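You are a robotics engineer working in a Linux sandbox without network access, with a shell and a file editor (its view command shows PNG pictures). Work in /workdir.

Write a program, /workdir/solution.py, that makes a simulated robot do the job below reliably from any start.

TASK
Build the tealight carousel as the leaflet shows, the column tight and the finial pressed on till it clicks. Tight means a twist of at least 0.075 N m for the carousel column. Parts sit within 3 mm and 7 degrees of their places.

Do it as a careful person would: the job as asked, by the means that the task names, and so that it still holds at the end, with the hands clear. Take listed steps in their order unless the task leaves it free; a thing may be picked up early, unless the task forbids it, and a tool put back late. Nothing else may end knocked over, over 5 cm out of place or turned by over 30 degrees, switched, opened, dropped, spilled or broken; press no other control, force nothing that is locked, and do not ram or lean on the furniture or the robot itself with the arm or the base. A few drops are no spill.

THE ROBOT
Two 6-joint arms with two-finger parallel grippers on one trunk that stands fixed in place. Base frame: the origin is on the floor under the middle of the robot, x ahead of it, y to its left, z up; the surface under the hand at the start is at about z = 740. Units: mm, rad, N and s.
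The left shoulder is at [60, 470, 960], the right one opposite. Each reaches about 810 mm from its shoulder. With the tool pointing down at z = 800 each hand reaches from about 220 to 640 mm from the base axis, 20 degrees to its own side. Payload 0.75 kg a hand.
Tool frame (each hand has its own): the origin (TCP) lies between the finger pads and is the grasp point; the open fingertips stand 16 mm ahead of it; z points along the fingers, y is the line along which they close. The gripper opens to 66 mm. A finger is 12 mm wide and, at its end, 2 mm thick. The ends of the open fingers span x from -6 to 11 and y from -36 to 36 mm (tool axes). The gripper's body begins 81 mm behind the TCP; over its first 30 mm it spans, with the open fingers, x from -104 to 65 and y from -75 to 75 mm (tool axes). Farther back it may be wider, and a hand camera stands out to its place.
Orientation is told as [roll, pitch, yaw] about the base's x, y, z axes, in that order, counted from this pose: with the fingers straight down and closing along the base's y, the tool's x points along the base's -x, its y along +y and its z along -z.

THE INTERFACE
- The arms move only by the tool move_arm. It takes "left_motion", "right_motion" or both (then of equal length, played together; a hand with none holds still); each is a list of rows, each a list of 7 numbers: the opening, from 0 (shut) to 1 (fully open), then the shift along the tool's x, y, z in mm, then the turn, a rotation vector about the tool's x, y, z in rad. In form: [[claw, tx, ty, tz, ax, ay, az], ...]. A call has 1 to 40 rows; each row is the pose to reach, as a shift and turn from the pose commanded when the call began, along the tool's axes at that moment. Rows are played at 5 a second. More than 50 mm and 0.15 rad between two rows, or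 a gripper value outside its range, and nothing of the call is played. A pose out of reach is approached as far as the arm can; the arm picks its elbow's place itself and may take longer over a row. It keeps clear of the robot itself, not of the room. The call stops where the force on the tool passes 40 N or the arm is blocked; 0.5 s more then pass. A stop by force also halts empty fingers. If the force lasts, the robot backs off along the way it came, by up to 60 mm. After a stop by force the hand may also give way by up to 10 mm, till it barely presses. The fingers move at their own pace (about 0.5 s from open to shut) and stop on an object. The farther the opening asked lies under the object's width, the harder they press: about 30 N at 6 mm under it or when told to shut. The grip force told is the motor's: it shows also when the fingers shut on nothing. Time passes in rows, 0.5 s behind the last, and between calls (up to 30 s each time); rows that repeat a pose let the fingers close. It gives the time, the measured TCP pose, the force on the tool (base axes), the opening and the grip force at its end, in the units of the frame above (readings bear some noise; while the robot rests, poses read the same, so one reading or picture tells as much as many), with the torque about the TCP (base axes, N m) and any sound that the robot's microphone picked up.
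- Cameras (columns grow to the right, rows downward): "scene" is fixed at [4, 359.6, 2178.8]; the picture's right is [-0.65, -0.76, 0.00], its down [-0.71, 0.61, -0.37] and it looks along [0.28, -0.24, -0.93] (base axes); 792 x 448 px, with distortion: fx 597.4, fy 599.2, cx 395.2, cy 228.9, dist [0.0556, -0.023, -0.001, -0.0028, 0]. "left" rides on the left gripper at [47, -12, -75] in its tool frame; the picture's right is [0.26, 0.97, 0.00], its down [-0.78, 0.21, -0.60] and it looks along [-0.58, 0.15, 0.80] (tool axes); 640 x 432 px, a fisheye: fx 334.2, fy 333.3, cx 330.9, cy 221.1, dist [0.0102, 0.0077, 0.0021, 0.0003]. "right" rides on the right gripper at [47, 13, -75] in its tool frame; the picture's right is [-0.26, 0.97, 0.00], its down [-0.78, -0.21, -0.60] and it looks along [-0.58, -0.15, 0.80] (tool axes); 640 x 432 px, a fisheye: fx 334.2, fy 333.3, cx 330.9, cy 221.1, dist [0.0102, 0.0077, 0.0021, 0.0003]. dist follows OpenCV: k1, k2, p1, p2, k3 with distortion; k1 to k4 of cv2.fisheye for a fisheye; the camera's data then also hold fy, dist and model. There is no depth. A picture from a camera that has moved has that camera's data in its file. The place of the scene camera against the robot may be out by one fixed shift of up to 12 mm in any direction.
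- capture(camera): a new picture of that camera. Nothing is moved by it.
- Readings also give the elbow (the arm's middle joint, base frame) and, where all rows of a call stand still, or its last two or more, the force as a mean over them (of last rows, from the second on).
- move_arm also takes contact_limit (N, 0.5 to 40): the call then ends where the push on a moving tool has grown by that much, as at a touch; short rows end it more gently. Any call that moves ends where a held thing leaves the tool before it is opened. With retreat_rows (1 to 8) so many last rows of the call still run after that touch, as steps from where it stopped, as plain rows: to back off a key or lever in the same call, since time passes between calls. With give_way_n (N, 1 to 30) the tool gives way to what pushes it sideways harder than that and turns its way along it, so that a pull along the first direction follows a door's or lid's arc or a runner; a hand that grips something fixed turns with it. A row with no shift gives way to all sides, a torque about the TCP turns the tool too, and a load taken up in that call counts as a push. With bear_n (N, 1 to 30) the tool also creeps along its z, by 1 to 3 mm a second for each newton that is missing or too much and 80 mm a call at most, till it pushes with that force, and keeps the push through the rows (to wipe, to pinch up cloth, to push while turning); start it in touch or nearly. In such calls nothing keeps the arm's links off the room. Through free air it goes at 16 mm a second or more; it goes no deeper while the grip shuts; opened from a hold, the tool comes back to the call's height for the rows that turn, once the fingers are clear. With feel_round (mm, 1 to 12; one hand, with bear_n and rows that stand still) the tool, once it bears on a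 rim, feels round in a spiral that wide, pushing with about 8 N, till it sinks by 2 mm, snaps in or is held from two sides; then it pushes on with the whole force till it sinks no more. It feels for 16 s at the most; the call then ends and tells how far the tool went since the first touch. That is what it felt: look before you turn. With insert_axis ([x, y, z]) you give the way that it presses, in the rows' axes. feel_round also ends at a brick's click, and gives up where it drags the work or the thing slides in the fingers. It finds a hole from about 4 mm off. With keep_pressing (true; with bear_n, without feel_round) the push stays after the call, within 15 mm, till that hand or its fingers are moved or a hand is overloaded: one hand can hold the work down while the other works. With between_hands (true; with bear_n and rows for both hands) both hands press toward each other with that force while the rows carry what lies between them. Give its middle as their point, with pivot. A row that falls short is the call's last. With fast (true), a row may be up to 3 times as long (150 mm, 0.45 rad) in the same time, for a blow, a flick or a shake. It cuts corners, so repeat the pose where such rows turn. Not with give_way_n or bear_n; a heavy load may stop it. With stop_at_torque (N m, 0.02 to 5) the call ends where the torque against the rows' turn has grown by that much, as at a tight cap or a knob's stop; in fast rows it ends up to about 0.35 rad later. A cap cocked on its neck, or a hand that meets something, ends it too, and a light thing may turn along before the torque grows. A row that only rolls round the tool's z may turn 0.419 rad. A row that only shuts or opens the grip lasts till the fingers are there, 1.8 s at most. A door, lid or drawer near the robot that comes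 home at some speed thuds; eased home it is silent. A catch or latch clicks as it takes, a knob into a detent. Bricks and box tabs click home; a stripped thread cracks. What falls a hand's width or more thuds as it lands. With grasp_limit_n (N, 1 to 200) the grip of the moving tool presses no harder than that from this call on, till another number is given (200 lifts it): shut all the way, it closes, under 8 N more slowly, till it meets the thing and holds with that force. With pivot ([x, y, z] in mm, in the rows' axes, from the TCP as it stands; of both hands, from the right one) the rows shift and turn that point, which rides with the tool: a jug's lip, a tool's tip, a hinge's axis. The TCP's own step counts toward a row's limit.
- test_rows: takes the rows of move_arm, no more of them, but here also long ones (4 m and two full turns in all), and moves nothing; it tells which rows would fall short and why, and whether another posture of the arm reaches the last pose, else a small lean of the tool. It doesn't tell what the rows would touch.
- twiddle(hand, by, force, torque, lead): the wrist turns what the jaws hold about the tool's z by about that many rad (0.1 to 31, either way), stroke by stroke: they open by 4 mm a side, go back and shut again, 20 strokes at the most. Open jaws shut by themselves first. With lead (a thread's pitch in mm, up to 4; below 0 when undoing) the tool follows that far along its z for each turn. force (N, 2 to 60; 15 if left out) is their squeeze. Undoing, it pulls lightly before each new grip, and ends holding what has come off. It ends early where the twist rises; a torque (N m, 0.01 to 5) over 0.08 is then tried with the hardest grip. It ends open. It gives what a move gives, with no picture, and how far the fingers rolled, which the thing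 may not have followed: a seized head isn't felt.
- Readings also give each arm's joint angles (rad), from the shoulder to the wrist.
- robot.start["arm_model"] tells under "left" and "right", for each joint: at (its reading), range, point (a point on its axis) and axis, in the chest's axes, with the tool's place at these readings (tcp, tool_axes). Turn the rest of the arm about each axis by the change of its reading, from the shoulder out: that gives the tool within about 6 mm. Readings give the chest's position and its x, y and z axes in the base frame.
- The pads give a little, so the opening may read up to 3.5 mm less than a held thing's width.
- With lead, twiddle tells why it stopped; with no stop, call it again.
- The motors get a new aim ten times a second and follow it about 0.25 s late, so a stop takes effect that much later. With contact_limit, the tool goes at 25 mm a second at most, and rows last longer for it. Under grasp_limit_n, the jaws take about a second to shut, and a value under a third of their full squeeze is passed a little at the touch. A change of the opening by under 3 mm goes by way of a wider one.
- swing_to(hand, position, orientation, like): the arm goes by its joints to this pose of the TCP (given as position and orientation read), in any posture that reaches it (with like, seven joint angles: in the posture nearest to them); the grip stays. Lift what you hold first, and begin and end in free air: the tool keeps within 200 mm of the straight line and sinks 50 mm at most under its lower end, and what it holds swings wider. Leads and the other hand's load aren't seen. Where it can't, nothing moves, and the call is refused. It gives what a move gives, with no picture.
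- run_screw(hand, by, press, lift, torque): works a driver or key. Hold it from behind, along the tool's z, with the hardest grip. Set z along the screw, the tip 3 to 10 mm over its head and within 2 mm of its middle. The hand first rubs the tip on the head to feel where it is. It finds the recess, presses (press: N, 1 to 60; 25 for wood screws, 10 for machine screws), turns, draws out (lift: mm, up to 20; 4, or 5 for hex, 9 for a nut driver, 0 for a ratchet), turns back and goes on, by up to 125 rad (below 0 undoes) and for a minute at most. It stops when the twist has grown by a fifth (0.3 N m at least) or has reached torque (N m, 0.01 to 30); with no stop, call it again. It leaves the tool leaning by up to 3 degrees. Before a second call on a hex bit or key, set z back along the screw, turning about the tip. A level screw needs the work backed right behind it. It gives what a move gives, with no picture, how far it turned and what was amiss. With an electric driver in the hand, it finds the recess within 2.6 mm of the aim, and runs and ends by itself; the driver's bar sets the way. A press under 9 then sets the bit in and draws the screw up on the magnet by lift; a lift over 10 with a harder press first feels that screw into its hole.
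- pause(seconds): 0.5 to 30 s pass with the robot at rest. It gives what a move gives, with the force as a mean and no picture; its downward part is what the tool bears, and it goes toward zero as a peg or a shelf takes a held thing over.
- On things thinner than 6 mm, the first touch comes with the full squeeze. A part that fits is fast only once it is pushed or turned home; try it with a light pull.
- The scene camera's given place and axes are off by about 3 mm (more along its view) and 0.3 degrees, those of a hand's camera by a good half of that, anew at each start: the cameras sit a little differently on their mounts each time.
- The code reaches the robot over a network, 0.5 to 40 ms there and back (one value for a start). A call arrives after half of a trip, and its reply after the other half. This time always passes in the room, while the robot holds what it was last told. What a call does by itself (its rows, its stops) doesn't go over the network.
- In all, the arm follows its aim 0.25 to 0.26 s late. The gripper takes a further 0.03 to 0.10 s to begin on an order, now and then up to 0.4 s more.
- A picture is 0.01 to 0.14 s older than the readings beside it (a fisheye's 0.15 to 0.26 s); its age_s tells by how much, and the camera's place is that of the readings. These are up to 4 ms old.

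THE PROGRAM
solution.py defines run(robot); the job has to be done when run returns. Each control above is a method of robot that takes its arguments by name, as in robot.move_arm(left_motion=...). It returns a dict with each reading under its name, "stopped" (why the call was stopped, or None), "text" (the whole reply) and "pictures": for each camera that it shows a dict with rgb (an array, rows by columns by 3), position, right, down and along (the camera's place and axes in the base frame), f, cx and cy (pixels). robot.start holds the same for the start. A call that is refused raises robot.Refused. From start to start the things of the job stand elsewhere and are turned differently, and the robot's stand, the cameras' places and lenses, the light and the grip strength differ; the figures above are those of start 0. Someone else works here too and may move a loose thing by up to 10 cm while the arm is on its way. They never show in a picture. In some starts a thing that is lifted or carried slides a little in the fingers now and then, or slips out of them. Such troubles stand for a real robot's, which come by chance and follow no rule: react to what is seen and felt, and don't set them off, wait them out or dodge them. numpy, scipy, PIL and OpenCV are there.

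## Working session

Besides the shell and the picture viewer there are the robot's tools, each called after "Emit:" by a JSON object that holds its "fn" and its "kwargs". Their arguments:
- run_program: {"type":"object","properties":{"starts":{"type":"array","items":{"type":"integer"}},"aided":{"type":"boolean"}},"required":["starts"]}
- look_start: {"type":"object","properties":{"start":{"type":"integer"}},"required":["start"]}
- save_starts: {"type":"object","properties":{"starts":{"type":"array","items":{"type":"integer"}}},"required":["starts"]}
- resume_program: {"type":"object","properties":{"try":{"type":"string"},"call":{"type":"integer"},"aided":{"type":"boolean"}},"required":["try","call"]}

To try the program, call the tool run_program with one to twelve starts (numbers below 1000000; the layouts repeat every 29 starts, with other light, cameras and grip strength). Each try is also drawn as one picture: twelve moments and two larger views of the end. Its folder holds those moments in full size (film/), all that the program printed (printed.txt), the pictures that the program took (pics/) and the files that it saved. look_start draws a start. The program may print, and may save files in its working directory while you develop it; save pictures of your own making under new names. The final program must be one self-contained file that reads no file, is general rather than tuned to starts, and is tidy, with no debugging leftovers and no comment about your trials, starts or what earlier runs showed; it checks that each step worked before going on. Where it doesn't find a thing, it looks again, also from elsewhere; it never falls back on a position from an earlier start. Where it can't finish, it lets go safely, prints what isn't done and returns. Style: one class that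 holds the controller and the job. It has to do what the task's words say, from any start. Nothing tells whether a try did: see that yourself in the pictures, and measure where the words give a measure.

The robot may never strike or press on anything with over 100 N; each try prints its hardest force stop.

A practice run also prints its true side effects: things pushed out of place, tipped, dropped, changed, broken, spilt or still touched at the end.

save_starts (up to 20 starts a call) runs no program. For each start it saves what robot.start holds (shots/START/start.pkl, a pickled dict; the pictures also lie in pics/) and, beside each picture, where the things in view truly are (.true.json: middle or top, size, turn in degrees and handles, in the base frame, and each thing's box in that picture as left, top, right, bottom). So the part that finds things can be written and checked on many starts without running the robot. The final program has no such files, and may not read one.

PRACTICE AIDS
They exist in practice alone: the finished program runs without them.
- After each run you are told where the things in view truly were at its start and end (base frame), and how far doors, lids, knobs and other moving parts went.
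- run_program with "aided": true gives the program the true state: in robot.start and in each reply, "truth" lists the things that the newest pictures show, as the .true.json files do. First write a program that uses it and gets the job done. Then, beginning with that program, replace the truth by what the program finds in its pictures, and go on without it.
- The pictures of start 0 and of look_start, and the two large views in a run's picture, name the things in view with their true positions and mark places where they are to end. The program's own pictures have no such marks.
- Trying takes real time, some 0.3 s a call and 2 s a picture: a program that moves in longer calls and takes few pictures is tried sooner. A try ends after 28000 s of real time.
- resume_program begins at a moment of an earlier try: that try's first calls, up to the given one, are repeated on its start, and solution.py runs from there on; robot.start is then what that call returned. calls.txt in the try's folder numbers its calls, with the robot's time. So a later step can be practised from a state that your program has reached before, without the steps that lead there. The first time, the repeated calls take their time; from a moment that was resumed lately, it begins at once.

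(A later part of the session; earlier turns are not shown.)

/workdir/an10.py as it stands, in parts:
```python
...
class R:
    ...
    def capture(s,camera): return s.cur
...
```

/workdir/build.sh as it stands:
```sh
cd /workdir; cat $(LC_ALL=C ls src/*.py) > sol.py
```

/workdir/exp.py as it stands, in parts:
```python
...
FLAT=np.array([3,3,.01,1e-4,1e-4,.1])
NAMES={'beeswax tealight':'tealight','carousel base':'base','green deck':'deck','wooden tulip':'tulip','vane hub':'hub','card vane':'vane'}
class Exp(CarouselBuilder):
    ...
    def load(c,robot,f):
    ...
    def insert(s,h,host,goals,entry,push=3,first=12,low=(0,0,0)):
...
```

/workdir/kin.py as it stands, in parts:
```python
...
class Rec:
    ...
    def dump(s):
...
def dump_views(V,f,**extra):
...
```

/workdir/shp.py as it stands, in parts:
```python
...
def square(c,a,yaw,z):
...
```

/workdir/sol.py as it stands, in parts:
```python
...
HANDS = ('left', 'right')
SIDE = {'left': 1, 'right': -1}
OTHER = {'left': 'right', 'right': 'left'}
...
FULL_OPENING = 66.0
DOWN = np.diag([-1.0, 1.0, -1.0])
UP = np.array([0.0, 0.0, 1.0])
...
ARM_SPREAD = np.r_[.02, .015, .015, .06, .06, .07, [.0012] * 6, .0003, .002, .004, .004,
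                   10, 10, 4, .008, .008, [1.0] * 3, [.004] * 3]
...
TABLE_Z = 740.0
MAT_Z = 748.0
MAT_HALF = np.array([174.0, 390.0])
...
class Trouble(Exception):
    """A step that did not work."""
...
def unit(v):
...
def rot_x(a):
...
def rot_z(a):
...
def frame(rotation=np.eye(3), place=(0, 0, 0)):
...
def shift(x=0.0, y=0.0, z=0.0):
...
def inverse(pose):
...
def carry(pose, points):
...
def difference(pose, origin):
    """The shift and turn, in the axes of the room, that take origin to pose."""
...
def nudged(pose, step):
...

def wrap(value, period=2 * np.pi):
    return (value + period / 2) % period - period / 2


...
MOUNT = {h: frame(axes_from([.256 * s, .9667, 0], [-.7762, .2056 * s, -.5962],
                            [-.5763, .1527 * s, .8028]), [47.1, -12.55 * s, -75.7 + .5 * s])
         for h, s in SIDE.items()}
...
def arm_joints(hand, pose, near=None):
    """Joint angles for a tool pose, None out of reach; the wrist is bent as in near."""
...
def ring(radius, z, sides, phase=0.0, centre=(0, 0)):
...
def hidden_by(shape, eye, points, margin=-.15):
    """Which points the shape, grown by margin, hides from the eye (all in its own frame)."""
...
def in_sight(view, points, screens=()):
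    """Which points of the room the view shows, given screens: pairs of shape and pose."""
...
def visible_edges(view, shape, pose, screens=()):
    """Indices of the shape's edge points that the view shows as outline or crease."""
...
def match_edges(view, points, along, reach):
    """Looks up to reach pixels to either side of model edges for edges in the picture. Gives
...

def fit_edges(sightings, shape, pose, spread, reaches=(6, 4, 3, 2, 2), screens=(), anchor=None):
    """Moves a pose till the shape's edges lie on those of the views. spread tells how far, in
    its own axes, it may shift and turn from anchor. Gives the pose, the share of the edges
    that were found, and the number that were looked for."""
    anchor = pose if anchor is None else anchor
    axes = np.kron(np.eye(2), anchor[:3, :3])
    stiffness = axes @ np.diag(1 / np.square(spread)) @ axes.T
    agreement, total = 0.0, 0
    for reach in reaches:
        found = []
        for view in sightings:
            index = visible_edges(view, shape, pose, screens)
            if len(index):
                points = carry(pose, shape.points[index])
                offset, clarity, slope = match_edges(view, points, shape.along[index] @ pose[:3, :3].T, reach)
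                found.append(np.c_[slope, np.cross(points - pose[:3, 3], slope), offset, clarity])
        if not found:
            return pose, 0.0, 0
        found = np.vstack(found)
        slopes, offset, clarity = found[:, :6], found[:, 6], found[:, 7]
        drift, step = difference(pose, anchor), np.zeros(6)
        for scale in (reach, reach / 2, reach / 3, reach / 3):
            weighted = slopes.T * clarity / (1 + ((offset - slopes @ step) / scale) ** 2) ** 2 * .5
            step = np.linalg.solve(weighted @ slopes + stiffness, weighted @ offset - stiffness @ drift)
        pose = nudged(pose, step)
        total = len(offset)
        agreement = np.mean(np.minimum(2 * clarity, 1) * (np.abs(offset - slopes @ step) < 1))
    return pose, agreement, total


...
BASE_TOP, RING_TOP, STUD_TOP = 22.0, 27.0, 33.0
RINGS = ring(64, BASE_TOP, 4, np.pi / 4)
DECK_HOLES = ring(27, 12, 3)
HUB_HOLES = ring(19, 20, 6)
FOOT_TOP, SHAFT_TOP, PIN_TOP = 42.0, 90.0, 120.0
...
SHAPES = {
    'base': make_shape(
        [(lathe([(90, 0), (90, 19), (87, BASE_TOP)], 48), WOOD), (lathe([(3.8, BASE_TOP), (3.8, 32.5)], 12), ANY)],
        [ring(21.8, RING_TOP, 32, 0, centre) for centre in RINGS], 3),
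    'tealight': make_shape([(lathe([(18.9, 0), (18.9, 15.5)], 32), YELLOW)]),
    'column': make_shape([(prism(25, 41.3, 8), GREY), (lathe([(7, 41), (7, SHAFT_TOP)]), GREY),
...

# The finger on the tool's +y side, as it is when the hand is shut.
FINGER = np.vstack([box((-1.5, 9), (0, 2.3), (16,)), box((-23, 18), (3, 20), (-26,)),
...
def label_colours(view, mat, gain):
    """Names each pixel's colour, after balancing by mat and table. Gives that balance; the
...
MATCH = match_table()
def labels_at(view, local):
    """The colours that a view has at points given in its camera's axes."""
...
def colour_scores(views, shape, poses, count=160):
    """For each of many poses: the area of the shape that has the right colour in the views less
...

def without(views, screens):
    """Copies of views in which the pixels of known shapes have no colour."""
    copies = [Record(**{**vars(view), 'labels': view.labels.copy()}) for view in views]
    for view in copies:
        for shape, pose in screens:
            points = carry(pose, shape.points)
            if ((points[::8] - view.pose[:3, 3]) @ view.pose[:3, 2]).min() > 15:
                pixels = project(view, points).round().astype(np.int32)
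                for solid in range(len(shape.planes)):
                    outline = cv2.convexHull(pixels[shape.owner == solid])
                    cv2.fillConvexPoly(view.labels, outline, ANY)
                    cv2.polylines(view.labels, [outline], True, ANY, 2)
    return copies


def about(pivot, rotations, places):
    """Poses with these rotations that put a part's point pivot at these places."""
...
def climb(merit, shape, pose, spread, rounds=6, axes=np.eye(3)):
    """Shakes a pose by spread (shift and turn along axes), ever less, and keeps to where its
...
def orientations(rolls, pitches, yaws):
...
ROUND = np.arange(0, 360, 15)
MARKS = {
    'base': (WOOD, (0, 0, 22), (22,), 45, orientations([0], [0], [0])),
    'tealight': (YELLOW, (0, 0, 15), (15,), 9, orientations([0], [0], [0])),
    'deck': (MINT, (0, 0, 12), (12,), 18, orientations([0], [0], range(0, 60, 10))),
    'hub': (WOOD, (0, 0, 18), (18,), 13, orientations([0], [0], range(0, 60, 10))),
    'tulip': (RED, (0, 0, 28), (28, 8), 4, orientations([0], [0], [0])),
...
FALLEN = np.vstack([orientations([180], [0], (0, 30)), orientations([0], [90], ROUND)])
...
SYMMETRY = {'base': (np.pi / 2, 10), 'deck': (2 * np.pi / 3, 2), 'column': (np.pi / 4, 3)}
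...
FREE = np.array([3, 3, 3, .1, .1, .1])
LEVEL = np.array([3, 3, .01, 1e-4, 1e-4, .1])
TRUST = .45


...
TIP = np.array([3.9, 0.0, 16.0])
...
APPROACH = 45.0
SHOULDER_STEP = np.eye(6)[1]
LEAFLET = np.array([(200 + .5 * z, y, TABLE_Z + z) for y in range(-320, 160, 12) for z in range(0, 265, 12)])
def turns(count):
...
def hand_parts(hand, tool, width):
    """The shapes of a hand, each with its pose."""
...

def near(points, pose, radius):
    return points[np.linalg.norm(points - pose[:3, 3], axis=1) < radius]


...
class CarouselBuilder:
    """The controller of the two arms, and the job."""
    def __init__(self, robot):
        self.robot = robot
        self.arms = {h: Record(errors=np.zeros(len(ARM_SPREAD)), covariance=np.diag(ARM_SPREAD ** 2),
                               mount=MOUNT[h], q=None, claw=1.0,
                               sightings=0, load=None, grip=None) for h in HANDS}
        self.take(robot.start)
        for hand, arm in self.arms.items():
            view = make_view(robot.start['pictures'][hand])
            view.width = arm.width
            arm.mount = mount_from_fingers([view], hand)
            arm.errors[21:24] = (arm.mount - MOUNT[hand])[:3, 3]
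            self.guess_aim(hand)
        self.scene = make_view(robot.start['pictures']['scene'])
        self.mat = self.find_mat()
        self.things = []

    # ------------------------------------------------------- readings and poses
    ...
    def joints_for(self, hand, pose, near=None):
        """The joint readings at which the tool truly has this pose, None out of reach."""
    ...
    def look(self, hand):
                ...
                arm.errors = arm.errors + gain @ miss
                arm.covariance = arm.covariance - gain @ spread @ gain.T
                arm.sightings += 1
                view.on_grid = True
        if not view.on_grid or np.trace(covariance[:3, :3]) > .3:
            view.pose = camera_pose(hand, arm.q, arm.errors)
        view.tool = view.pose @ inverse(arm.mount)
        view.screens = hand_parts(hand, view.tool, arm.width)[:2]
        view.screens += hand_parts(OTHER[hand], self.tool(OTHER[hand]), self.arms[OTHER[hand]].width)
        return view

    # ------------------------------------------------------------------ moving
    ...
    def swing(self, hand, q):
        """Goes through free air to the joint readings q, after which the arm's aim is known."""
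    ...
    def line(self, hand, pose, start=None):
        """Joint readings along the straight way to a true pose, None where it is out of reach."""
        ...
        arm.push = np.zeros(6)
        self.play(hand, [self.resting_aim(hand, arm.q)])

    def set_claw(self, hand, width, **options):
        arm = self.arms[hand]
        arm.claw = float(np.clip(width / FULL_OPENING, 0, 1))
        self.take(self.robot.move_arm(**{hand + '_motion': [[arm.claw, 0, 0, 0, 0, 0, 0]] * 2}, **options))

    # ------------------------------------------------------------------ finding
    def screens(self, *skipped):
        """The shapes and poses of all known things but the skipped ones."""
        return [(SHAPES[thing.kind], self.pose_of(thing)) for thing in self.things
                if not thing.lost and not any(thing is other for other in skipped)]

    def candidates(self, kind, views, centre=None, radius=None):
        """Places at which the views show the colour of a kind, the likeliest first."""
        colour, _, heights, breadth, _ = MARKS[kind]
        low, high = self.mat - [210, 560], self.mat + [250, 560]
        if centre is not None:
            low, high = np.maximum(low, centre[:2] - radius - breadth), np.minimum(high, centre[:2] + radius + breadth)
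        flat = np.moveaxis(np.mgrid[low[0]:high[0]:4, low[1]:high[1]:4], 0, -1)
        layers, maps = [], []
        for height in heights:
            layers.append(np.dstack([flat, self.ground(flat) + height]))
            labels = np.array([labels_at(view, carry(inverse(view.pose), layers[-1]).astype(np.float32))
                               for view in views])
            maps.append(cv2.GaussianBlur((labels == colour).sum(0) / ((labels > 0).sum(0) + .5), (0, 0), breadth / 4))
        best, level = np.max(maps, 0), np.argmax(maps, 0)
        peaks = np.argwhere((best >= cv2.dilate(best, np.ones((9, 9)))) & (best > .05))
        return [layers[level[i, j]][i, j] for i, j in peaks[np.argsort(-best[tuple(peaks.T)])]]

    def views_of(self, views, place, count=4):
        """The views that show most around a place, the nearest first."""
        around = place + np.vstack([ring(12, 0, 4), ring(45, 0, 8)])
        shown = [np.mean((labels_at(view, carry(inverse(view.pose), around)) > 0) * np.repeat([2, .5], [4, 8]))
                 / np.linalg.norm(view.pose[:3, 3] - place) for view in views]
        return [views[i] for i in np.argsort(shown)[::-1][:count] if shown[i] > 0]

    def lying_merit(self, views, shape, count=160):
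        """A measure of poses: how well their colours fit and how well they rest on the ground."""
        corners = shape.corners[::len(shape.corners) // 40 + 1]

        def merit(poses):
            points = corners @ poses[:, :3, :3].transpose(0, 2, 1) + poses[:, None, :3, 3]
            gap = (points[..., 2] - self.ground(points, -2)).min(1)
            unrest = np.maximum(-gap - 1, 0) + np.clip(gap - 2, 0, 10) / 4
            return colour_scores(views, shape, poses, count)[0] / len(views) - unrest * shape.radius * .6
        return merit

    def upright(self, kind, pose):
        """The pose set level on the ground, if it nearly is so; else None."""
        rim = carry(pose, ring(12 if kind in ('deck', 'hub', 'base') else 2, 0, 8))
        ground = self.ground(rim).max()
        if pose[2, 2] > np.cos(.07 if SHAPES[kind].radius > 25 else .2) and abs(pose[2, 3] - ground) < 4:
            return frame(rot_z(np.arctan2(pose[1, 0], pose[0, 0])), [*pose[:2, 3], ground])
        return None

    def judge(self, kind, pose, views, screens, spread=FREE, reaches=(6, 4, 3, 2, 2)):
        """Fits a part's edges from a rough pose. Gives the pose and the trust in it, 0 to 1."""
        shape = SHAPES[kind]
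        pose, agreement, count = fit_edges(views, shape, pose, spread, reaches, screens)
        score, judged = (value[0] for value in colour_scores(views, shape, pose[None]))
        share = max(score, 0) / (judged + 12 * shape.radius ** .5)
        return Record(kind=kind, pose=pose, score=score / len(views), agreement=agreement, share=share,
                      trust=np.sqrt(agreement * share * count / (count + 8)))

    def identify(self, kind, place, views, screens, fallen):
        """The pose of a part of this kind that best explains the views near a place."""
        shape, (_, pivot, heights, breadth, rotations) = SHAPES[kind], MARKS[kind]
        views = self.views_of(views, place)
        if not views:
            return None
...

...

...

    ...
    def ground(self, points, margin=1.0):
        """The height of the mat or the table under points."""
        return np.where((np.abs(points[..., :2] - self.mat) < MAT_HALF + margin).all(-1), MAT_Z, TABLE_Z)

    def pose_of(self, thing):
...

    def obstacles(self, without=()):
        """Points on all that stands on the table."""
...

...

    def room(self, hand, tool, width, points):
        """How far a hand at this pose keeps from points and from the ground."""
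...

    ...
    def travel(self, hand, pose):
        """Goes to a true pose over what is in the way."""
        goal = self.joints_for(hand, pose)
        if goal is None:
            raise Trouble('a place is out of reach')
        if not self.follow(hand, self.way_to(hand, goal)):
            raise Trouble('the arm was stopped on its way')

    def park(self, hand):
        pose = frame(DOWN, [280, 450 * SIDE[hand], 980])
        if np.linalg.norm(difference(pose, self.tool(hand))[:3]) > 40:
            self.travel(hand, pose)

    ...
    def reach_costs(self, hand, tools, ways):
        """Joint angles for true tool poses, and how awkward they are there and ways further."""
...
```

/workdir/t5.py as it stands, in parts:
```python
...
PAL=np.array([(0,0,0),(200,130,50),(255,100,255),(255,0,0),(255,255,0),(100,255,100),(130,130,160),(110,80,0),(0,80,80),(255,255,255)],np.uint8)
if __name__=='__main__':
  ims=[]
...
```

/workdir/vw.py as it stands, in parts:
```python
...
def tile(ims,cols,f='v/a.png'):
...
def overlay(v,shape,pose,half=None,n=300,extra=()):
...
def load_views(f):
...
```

View /workdir/v/a.png

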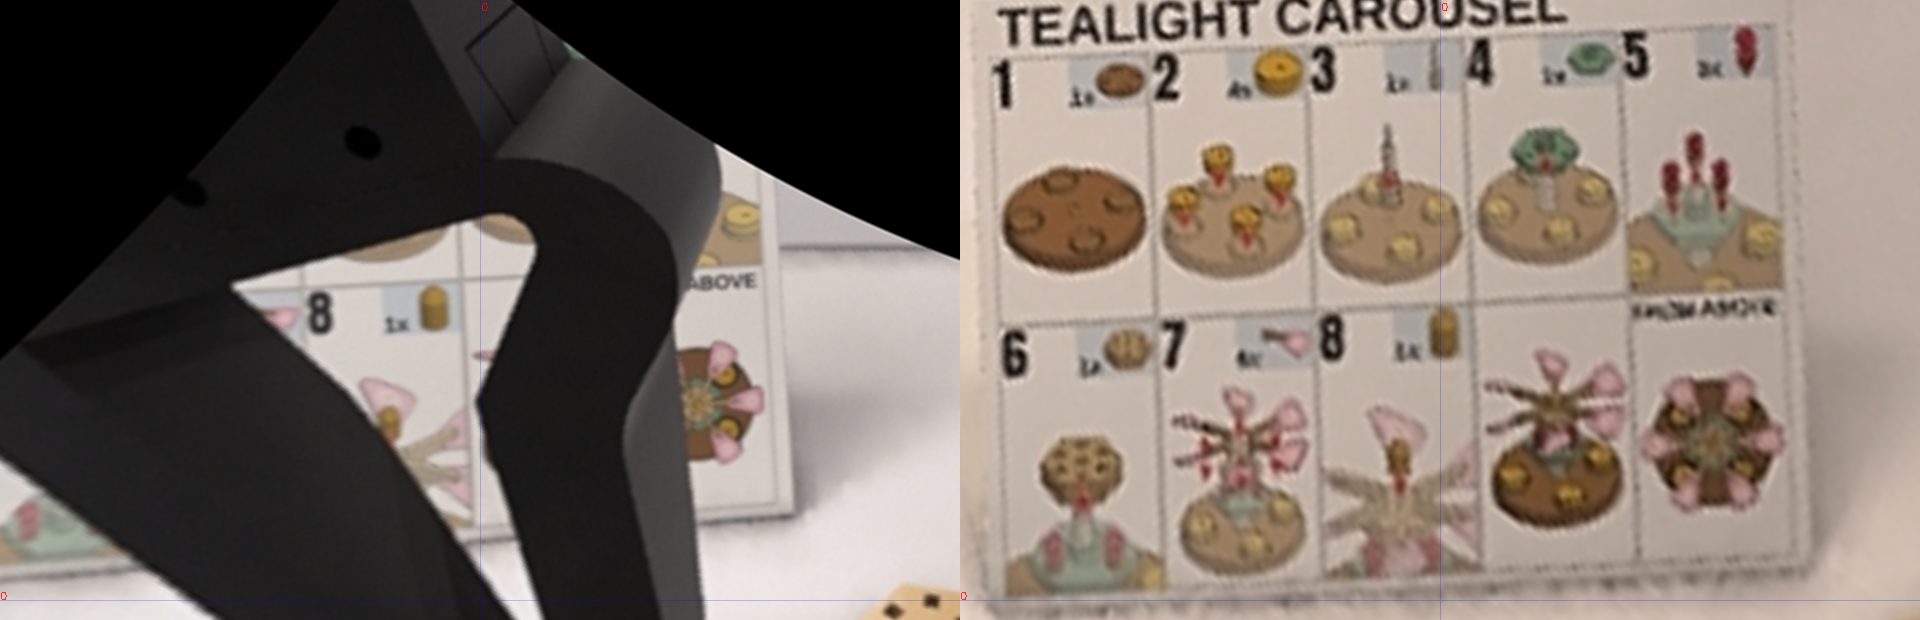

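```bash
cd /workdir && python3 - <<'E'
import re
def sub(f,a,b,n=1):
    s=open(f).read(); assert a in s,(f,a); open(f,'w').write(s.replace(a,b,n))
s=open('src/b1_shapes.py').read(); i=s.index('def fit_edges')
open('src/b1_shapes.py','w').write(s[:i]+'''def fit_edges(views, shape, pose, spread, reaches=(6, 4, 3, 2, 2), screens=(), hinge=None):
    """Moves a pose till the shape's edges lie on those of the views. spread tells how far it may
    shift and turn in the frame hinge, or else in its own. Gives the pose, the share of the edges
    that were found, and the number that were looked for."""
    anchor = hinge = pose if hinge is None else hinge
    hinged, axes = inverse(hinge) @ pose, np.kron(np.eye(2), hinge[:3, :3])
    stiffness = axes @ np.diag(1 / np.square(spread)) @ axes.T
    agreement, total = 0.0, 0
    for reach in reaches:
        found = []
        for view in views:
            index = visible_edges(view, shape, pose, screens)
            if len(index):
                points = carry(pose, shape.points[index])
                offset, clarity, slope = match_edges(view, points, shape.along[index] @ pose[:3, :3].T, reach)
                found.append(np.c_[slope, np.cross(points - hinge[:3, 3], slope), offset, clarity])
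        if not found:
            return pose, 0.0, 0
        found = np.vstack(found)
        slopes, offset, clarity = found[:, :6], found[:, 6], found[:, 7]
        drift, step = difference(hinge, anchor), np.zeros(6)
        for scale in (reach, reach / 2, reach / 3, reach / 3):
            weighted = slopes.T * clarity / (1 + ((offset - slopes @ step) / scale) ** 2) ** 2 * .5
            step = np.linalg.solve(weighted @ slopes + stiffness, weighted @ offset - stiffness @ drift)
        hinge = nudged(hinge, step)
        pose, total = hinge @ hinged, len(offset)
        agreement = np.mean(np.minimum(2 * clarity, 1) * (np.abs(offset - slopes @ step) < 1))
    return pose, agreement, total
''')
sub('src/b3x_colour.py','def without(views','''def judge(kind, pose, views, screens, spread, reaches=(6, 4, 3, 2, 2), hinge=None):
    """Fits a part's edges from a rough pose. Gives the part with the trust in it, 0 to 1."""
    shape = SHAPES[kind]
    pose, agreement, count = fit_edges(views, shape, pose, spread, reaches, screens, hinge)
    skin, normals, colours = (values[shape.colours > 0][::2] for values in (shape.skin, shape.normals, shape.colours))
    score = judged = 0.0
    for view in views:
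        eye, points = carry(inverse(pose), view.pose[:3, 3]), carry(pose, skin)
        labels = labels_at(view, carry(inverse(view.pose), points))
        area = 2 * shape.patch * np.maximum((unit(eye - skin) * normals).sum(1), 0) * (labels > 0)
        area *= in_sight(view, points, screens) & ~hidden_by(shape, eye, skin + .3 * normals)
        score, judged = score + area @ MATCH[colours, labels], judged + area.sum()
    share = max(score, 0) / (judged + 12 * shape.radius ** .5)
    return Record(kind=kind, pose=pose, hand=None, fitted=False, count=count, agreement=agreement, share=share,
                  trust=np.sqrt(agreement * share * count / (count + 8)))


def without(views''')
sub('src/b3x_colour.py','TRUST = .45\n','''HELD = np.array([1.5, .3, 1.5, .015, .05, .015])
TRUST = .42
TURNED_OVER = shift(z=6.6) @ frame(rot_x(np.pi)) @ shift(z=-6.6)
# The tool's orientations for a picture, and the point between the fingers that it is aimed by.
VIEWING = orientations([0], range(-15, 60, 15), ROUND) @ DOWN
SIGHT = np.array([6.0, 0.0, 16.0])
# The places, from the mat's middle, that the left camera surveys; the right one mirrors them.
SURVEY = ((-20, 180), (90, 90), (100, 300), (40, 450), (-110, 400), (-130, 200), (-90, 30))
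''')
sub('src/b2_parts.py',"# The finger on the tool's +y side","""KIT = {'base': 1, 'tealight': 4, 'column': 1, 'deck': 1, 'tulip': 3, 'hub': 1, 'vane': 6, 'finial': 1}
RACKS = (('vane rack', -90, 255), ('vane rack', -90, -255), ('tulip rack', 115, -290))

# The finger on the tool's +y side""")
open('src/cf_find.py','w').write('''
    # ------------------------------------------------------------------ finding
    def screens(self, *skipped):
        """The shapes and poses of all known things but the skipped ones."""
        return [(SHAPES[thing.kind], self.pose_of(thing)) for thing in self.things
                if not any(thing is other for other in skipped)]

    def candidates(self, kind, views, centre=None, radius=None):
        """Places at which the views show the colour of a kind, the likeliest first."""
        colour, _, heights, breadth, _ = MARKS[kind]
        low, high = self.mat - [210, 560], self.mat + [260, 560]
        if centre is not None:
            low, high = np.maximum(low, centre[:2] - radius - breadth), np.minimum(high, centre[:2] + radius + breadth)
        flat = np.moveaxis(np.mgrid[low[0]:high[0]:4, low[1]:high[1]:4], 0, -1)
        on_leaflet = ((flat - self.mat > LEAFLET.min(0)[:2] - 10).all(-1)
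                      & (flat[..., 1] - self.mat[1] < LEAFLET[:, 1].max()))
        layers, maps = [], []
        for height in heights:
            layers.append(np.dstack([flat, self.ground(flat) + height]))
            labels = np.array([labels_at(view, carry(inverse(view.pose), layers[-1]).astype(np.float32))
                               for view in views])
            share = (labels == colour).sum(0) / ((labels > 0).sum(0) + .5) * ~on_leaflet
            maps.append(cv2.GaussianBlur(share, (0, 0), breadth / 4))
        best, level = np.max(maps, 0), np.argmax(maps, 0)
        peaks = np.argwhere((best >= cv2.dilate(best, np.ones((9, 9)))) & (best > .05))
        return [layers[level[i, j]][i, j] for i, j in peaks[np.argsort(-best[tuple(peaks.T)])]]

    @staticmethod
    def views_of(views, place, count=4):
        """The views that show most around a place, the nearest first."""
        around = place + np.vstack([ring(12, 0, 4), ring(45, 0, 8)])
        shown = [np.mean((labels_at(view, carry(inverse(view.pose), around)) > 0) * np.repeat([2, .5], [4, 8]))
                 / np.linalg.norm(view.pose[:3, 3] - place) for view in views]
        return [views[i] for i in np.argsort(shown)[::-1][:count] if shown[i] > 0]

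    def lying_merit(self, views, shape, count=160):
        """A measure of poses: how well their colours fit and how well they rest on the ground."""
        corners = shape.corners[::len(shape.corners) // 40 + 1]

        def merit(poses):
            points = corners @ poses[:, :3, :3].transpose(0, 2, 1) + poses[:, None, :3, 3]
            gap = (points[..., 2] - self.ground(points, -2)).min(1)
            unrest = np.maximum(-gap - 1, 0) + np.clip(gap - 2, 0, 10) / 4
            return colour_scores(views, shape, poses, count)[0] / len(views) - unrest * shape.radius * .6
        return merit

    def upright(self, kind, pose):
        """The pose set level on the ground, if it nearly is so; else None."""
        rim = carry(pose, ring(12 if kind in ('deck', 'hub', 'base') else 2, 0, 8))
        ground = self.ground(rim).max()
        if pose[2, 2] > np.cos(.07 if SHAPES[kind].radius > 25 else .2) and abs(pose[2, 3] - ground) < 4:
            return frame(rot_z(np.arctan2(pose[1, 0], pose[0, 0])), [*pose[:2, 3], ground])
        return None

    def identify(self, kind, place, views, screens, fallen):
        """The part of this kind that best explains the views near a place."""
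        shape, (_, pivot, heights, breadth, rotations) = SHAPES[kind], MARKS[kind]
        views = self.views_of(views, place)
        if not views:
            return None
        level = kind == 'base' or kind != 'vane' and not fallen
        if level:
            place = np.r_[place[:2], self.ground(place) + heights[0]]
        elif kind != 'vane':
            rotations = np.vstack([rotations, FALLEN])
        poses = about(np.array(pivot, float), rotations, place)
        merits = self.lying_merit(views[:3], shape, 70)(poses)
        merit, found = self.lying_merit(views, shape), []
        for _ in range(1 if level else 7):
            pose = poses[merits.argmax()]
            merits[np.einsum('nij,ij->n', poses[:, :3, :3], pose[:3, :3]) > 2.6] = -np.inf
            reach = max(breadth / 3, 3)
            found.append(climb(merit, shape, pose, [reach, reach, 1.5, .01, .01, .1] if level
                               else [reach, reach, 3, .12, .12, .12]))
        found = [judge(kind, self.spun(kind, pose, views, screens), views, screens, FREE)
                 for pose, _ in sorted(found, key=lambda option: -option[1])[:4]]

        def worth(part):
            return part.agreement * merit(part.pose[None])[0]

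        best = max(found, key=worth)
        if kind == 'vane':
            return max(best, judge(kind, best.pose @ TURNED_OVER, views, screens, FREE), key=worth)
        level = self.upright(kind, best.pose)
        if level is not None:
            best = max(best, judge(kind, level, views, screens, LEVEL, (3, 2)),
                       key=lambda part: part.trust + .06 * is_level(part.pose))
        return best

    @staticmethod
    def spun(kind, pose, views, screens):
        """The pose turned about its axis so that rings, holes and flats lie as in the views."""
        period, count = SYMMETRY.get(kind, (0, 0))
        if not count:
            return pose
        shape = SHAPES[kind]
        pose = fit_edges(views, shape, pose, LEVEL, (8, 5, 3), screens)[0]
        options = [fit_edges(views[:2], shape, pose @ frame(rot_z(period * k / count)), LEVEL, (5, 2), screens)
                   for k in range(count)]
        return max(options, key=lambda option: option[1])[0]

    def find(self, kind, views, centre=None, radius=None, fallen=False):
        """A part of this kind that the views show and that is not known yet, or None."""
        screens, best = self.screens(), None
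        views = without(views, [screen for screen in screens if screen[0] is not SHAPES['base'] or not fallen])
        for place in self.candidates(kind, views, centre, radius)[:4]:
            found = self.identify(kind, place, views, screens, fallen)
            if found and (best is None or found.trust > best.trust):
                best = found
            if best and best.trust > .68:
                break
        return best if best and best.trust > TRUST else None

    def parts(self, kind, fitted=None):
        return [thing for thing in self.things if thing.kind == kind and fitted in (None, thing.fitted)]

    def missing(self):
        return [kind for kind in MARKS if len(self.parts(kind)) < KIT[kind]]

    def take_stock(self, views, centre=None, radius=None, fallen=False):
        """Looks in the views for the parts that are not known."""
        for kind in self.missing():
            while kind in self.missing():
                found = self.find(kind, views, centre, radius, fallen)
                if not found:
                    break
                self.things.append(found)

    def view_of(self, place, distance, taken=(), hands=HANDS):
        """A picture of a place from that far, from another side than the views taken."""
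        options, points = [], self.obstacles()
        for hand in hands:
            arm, eye = self.arms[hand], MOUNT[hand][:3, 3]
            tools = about(eye + distance * unit(SIGHT - eye), VIEWING, place)
            q, costs = self.reach_costs(hand, tools, [])
            rays = VIEWING @ unit(SIGHT - eye)
            costs += 5 * (1 + rays[:, 2]) + .3 * np.abs(q - arm.q).max(1) + 10 * bool(arm.load)
            for view in taken:
                costs += 3 * np.exp(-np.square(rays - unit(place - view.pose[:3, 3])).sum(1) / .2)
            options += [(cost, hand, tool) for cost, tool in zip(costs, tools) if cost < np.inf]
        for _, hand, tool in sorted(options, key=lambda option: option[0]):
            if self.room(hand, tool, FULL_OPENING, points) > 25:
                self.park(OTHER[hand])
                if not self.arms[hand].load:
                    self.arms[hand].claw = 1.0
                self.travel(hand, tool)
                return [self.look(hand)]
        return []

    def survey(self, earlier=()):
        """Pictures of the whole workplace, from other sides than the earlier ones."""
        views = []
        for hand in HANDS:
            for x, y in SURVEY:
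                place = np.r_[self.mat + [x, y * SIDE[hand]], MAT_Z]
                taken = self.views_of(earlier, place, 2) + views[-1:]
                views += self.view_of(place, 310 if self.arms[hand].sightings else 270, taken, [hand])
        return views

    def search(self, place=None):
        """Finds the parts that are not known: around a place first, then everywhere."""
        views = []
        for count in range(0 if place is None else 4):
            views += self.view_of(place, 270, views)
            if count and views:
                self.take_stock(views, place, 150, count > 1)
            if not self.missing():
                return
        for again in (False, True):
            views += self.survey(views)
            self.take_stock(views)
            if again or place is not None:
                self.take_stock(views, fallen=True)
            if not self.missing():
                return

    def forget(self, thing):
        """Drops a thing from the known ones. Gives the place on the ground where it last was."""
        place = carry(self.pose_of(thing), SHAPES[thing.kind].middle)
        self.things = [other for other in self.things if other is not thing]
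        if thing.hand:
            self.arms[thing.hand].load = None
        return np.r_[place[:2], self.ground(place)]

    def confirm(self, thing, view, spread=None, reaches=(9, 6, 4, 3, 2, 2)):
        """Corrects the pose of a thing that lies by a close view. Tells whether it is there."""
        spread = (LEVEL if is_level(thing.pose) else FREE / 2) if spread is None else spread
        seen = judge(thing.kind, thing.pose, [view], self.screens(thing), spread, reaches)
        if seen.trust > TRUST:
            self.put_at(thing, seen.pose)
        return seen.trust > TRUST

    def put_at(self, thing, pose):
        """Notes a thing's new pose; what is fitted to it goes along."""
        step = pose @ inverse(thing.pose)
        thing.pose = pose
        for other in self.things:
            if other.fitted and other.kind != 'base' and SEATS[other.kind].host == thing.kind:
                self.put_at(other, step @ other.pose)

    def confirm_load(self, hand, view):
        """Corrects how a hand holds its load by a view. Tells whether the load shows."""
        arm = self.arms[hand]
        kind, pose, hinge = arm.load.kind, view.tool @ arm.grip, view.tool @ shift(*TIP) @ shift(z=-4)
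        seen = judge(kind, pose, [view], [], HELD, hinge=hinge)
        if seen.trust < .7:
            for spread in (1, 2.5):
                slid = climb(lambda poses: colour_scores([view], SHAPES[kind], poses)[0], SHAPES[kind], pose,
                             spread * np.array([3, 0, 3, 0, .12, 0]), axes=view.tool[:3, :3])[0]
                other = judge(kind, slid, [view], [], HELD * 2, hinge=hinge)
                seen = other if other.trust > seen.trust + .04 else seen
        if seen.trust > TRUST:
            arm.grip = inverse(view.tool) @ seen.pose
        return seen.trust > TRUST
''')
sub('src/a_head.py','def wrap(value','''def is_level(pose):
    return pose[2, 2] > .99999


def wrap(value''')
sub('src/c_ctrl.py',"""                               mount=MOUNT[h], q=None, claw=1.0,
""","""                               mount=MOUNT[h], gain=np.ones(3, np.float32), q=None, claw=1.0,
""")
sub('src/c_ctrl.py',"        self.things = []\n","""        self.things = [Record(kind=kind, pose=shift(*(self.mat + [x, y]), MAT_Z), hand=None, fitted=False)
                       for kind, x, y in RACKS]
""")
sub('src/c_ctrl.py',"""self.arms[OTHER[hand]].width)
        return view""","""self.arms[OTHER[hand]].width)
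        arm.gain = label_colours(view, self.mat, arm.gain)
        return view""")
sub('src/d_plan.py','''        """The height of the mat or the table under points."""
        return np.where((np.abs(points[..., :2] - self.mat) < MAT_HALF + margin).all(-1), MAT_Z, TABLE_Z)
''','''        """The height of the table, the mat or the carousel's base under points."""
        height = np.where((np.abs(points[..., :2] - self.mat) < MAT_HALF + margin).all(-1), MAT_Z, TABLE_Z)
        for base in self.parts('base', True):
            height = height + BASE_TOP * (np.linalg.norm(points[..., :2] - base.pose[:2, 3], axis=-1) < 88 + margin)
        return height
''')
sub('src/d_plan.py','''        goal = self.joints_for(hand, pose)
        if goal is None:
            raise Trouble('a place is out of reach')
''','''        goal = self.joints_for(hand, pose)
        if goal is None:
            raise Trouble('a place is out of reach')
        if not self.arms[hand].aim_known:
            self.swing(hand, self.arms[hand].q)
''')
sub('src/d_plan.py','''        pose = frame(DOWN, [280, 450 * SIDE[hand], 980])
        if np.linalg.norm(difference(pose, self.tool(hand))[:3]) > 40:
            self.travel(hand, pose)''','''        if np.linalg.norm(difference(PARKED[hand], self.tool(hand))[:3]) > 60:
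            self.travel(hand, PARKED[hand])''')
sub('src/b4_reach.py','SHOULDER_STEP',"PARKED = {h: frame(DOWN, [290, 450 * s, 1000]) for h, s in SIDE.items()}\nSHOULDER_STEP")
sub('src/b4_reach.py','def near(points','''def seats(host, places, entry, spins=24, over=0):
    """A kind's places on its host. The part meets the host entry mm above its place, and has
    to come from over mm above it."""
    return Record(host=host, places=np.array(places), spins=turns(spins), entry=entry, over=max(over, entry))


SEATS = {
    'tealight': seats('base', [shift(*centre) for centre in RINGS], 5),
    'column': seats('base', [shift(z=BASE_TOP)], 11),
    'deck': seats('column', [shift(z=FOOT_TOP)], SHAFT_TOP - FOOT_TOP, over=PIN_TOP - FOOT_TOP),
    'tulip': seats('deck', [shift(*(centre - 9 * UP)) for centre in DECK_HOLES], 9),
    'hub': seats('column', [shift(z=SHAFT_TOP)], PIN_TOP - SHAFT_TOP),
    'vane': seats('hub', turns(6) @ shift(*HUB_HOLES[0]), 14, spins=1),
    'finial': seats('column', [shift(z=SHAFT_TOP + 20)], 10),
}


def near(points''')
E
cat > solution.py <<'E'
import sys; sys.path.insert(0,'/workdir')
from sol import *
from kin import dump_views
def run(robot):
    s=CarouselBuilder(robot)
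    for h in HANDS: s.swing(h,arm_joints(h,PARKED[h]))
    V=s.survey(); r=robot.capture(camera='scene')
    for h in HANDS: s.park(h)
    r=robot.capture(camera='scene')
    print(''.join('x' if v.on_grid else '.' for v in V),s.reply['time_s'])
    dump_views(V,'survey.pkl',mat=s.mat,truth=r.get('truth'),arms=s.arms)
E
sh build.sh && python3 - <<'E'
from sol import *
import time
s=CarouselBuilder.__new__(CarouselBuilder); s.things=[]
s.arms={h: Record(errors=np.zeros(len(ARM_SPREAD)),mount=MOUNT[h],q=arm_joints(h,PARKED[h]),claw=1.,width=66,load=None,sightings=0) for h in HANDS}
np.set_printoptions(precision=2,suppress=True)
def travel(h,T): s.arms[h].q=s.joints_for(h,T)
def look(h):
    T=s.tool(h); v=Record(pose=T@MOUNT[h]); s.arms[h].sightings+=1; print(h,T[:3,3].round(),v.pose[:3,3].round(),s.arms[h].q); return v
s.travel=travel; s.look=look
for m in ((504,-100),):
    s.mat=np.array(m,float); s.survey()
E
```

```text
left [434. 124. 917.] [400. 159. 992.] [-0.75  0.59  1.19  0.    1.37  0.3 ]
left [596.  83. 949.] [ 603.  105. 1036.] [-0.47  0.82  0.85 -0.68  1.   -2.06]
left [606. 293. 949.] [ 613.  315. 1036.] [-0.08  0.61  1.23 -0.82  1.14 -1.61]
left [465. 324. 953.] [ 418.  311. 1028.] [-0.35  0.28  1.56  0.    1.31 -0.35]
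left [315. 274. 953.] [ 268.  261. 1028.] [-0.66 -0.06  2.    0.    1.2  -0.66]
left [414. 116. 965.] [ 423.  107. 1054.] [-0.58  0.47  1.3  -0.54  1.36 -1.52]
left [289. -28. 926.] [226.  -6. 986.] [-1.2   0.57  1.2   0.18  1.16 -0.73]
right [ 460. -290.  927.] [ 441. -312. 1013.] [ 0.51  0.45  1.4  -0.19  1.47 -0.77]
right [ 551. -195.  964.] [ 547. -207. 1054.] [ 0.68  0.61  1.08 -0.51  1.29 -1.84]
right [ 593. -432.  966.] [ 595. -461. 1052.] [ 0.16  0.58  1.06 -0.25  1.42 -1.91]
right [ 483. -605.  953.] [ 448. -639. 1029.] [-0.31  0.32  1.49  0.    1.33 -1.36]
right [ 378. -460.  964.] [ 365. -459. 1054.] [ 0.3   0.08  1.89 -0.44  1.48 -0.9 ]
right [ 348. -265.  964.] [ 336. -268. 1054.] [ 0.81  0.26  1.64 -0.35  1.63 -0.71]
right [425. -98. 966.] [ 423.  -69. 1052.] [0.7  0.56 1.08 0.26 1.45 1.72]
```

```bash
cd /workdir && cat > t6.py <<'E'
from vw import *
import time,sys,glob
NAMES={'beeswax tealight':'tealight','carousel base':'base','green deck':'deck','wooden tulip':'tulip','vane hub':'hub','card vane':'vane'}
def blank(mat):
    s=CarouselBuilder.__new__(CarouselBuilder); s.mat=mat
    s.things=[Record(kind=k,pose=shift(*(s.mat+[x,y]),MAT_Z),hand=None,fitted=False) for k,x,y in RACKS]
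    s.arms={h: Record(errors=np.zeros(len(ARM_SPREAD)),mount=MOUNT[h],q=arm_joints(h,PARKED[h]),claw=1.,width=66,load=None,sightings=0) for h in HANDS}
    return s
def detect(f):
    d=load_views(f); V=d['views'] if 'arms' in d else [v for v in d['views'] if v.on_grid or getattr(v,'good',False)]; s=blank(d['mat']); g={h:np.ones(3,np.float32) for h in HANDS}
    for v in V: g[v.hand]=label_colours(v,s.mat,g[v.hand]); v.screens=hand_parts(v.hand,v.tool,v.width)[:2]
    t=time.time(); s.take_stock(V); return s,V,d,s.missing(),time.time()-t
if __name__=='__main__':
  ims=[]
  for f in [g for k in sys.argv[2:] for g in sorted(glob.glob('runs/%s_start%s/survey.pkl'%(sys.argv[1],k)))]:
    k=f.split('start')[1].split('/')[0]
    s,V,d,out,T=detect(f); tr=[(NAMES[t['name']],np.array(t['centre']),t) for t in d.get('truth') or [] if t['name'] in NAMES]
    pickle.dump((s.mat,s.things),open('v/stock%d.pkl'%(int(k)%29),'wb'))
    off=np.array([454 if s.mat[0]<479 else 504,np.round(s.mat[1]/50)*50])-s.mat; line=[]
    for t in s.things[3:]:
        c=carry(t.pose,[41,0,3] if t.kind=='vane' else SHAPES[t.kind].middle)+[*off,0]; m=[(np.linalg.norm(c-p),i) for i,(n,p,_) in enumerate(tr) if n==t.kind]
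        e,i=min(m) if m else (0,None); tilt=np.degrees(np.arccos(min(t.pose[2,2],1))); dt=tilt-tr[i][2]['tilt'] if m else 0 if t.kind=='vane' else tilt
        if e>3 or abs(dt)>5 or t.trust<.6:
            line.append('%s%.0f'%(t.kind[:2],t.trust*100)+'(e%.0f t%.0f/%.0f a%.2f s%.2f)'%(e,tilt,tilt-dt,t.agreement,t.share))
            for v in s.views_of(V,carry(t.pose,SHAPES[t.kind].middle),2): im=overlay(v,SHAPES[t.kind],t.pose,n=190); cv2.putText(im,'%s %s'%(k,line[-1][:9]),(2,12),0,.4,(255,255,0)); ims.append(im)
    print(k,len(V),' '.join(line),out,'%.0fs'%T)
  if ims: tile(ims[:60],10)
E
python3 t6.py 008 0 1 2 3 4 5 6 7 8 9 10 11
```

```text
0 8  [] 10s
1 10  [] 10s
2 11 va82(e3 t31/31 a0.95 s0.73) [] 11s
3 12  [] 11s
4 8  [] 10s
5 6 te59(e1 t11/23 a0.66 s0.60) [] 8s
6 10 fi45(e0 t0/0 a1.00 s0.21) [] 10s
7 9  [] 10s
8 11 va58(e1 t37/37 a0.87 s0.39) va54(e1 t33/33 a0.86 s0.34) va47(e1 t37/41 a0.96 s0.24) [] 13s
9 7 va47(e5 t36/37 a0.73 s0.31) [] 9s
10 8 te72(e3 t16/24 a0.80 s0.69) ['column'] 10s
11 11 de69(e4 t11/11 a0.65 s0.73) va55(e1 t30/31 a0.87 s0.36) [] 13s
```

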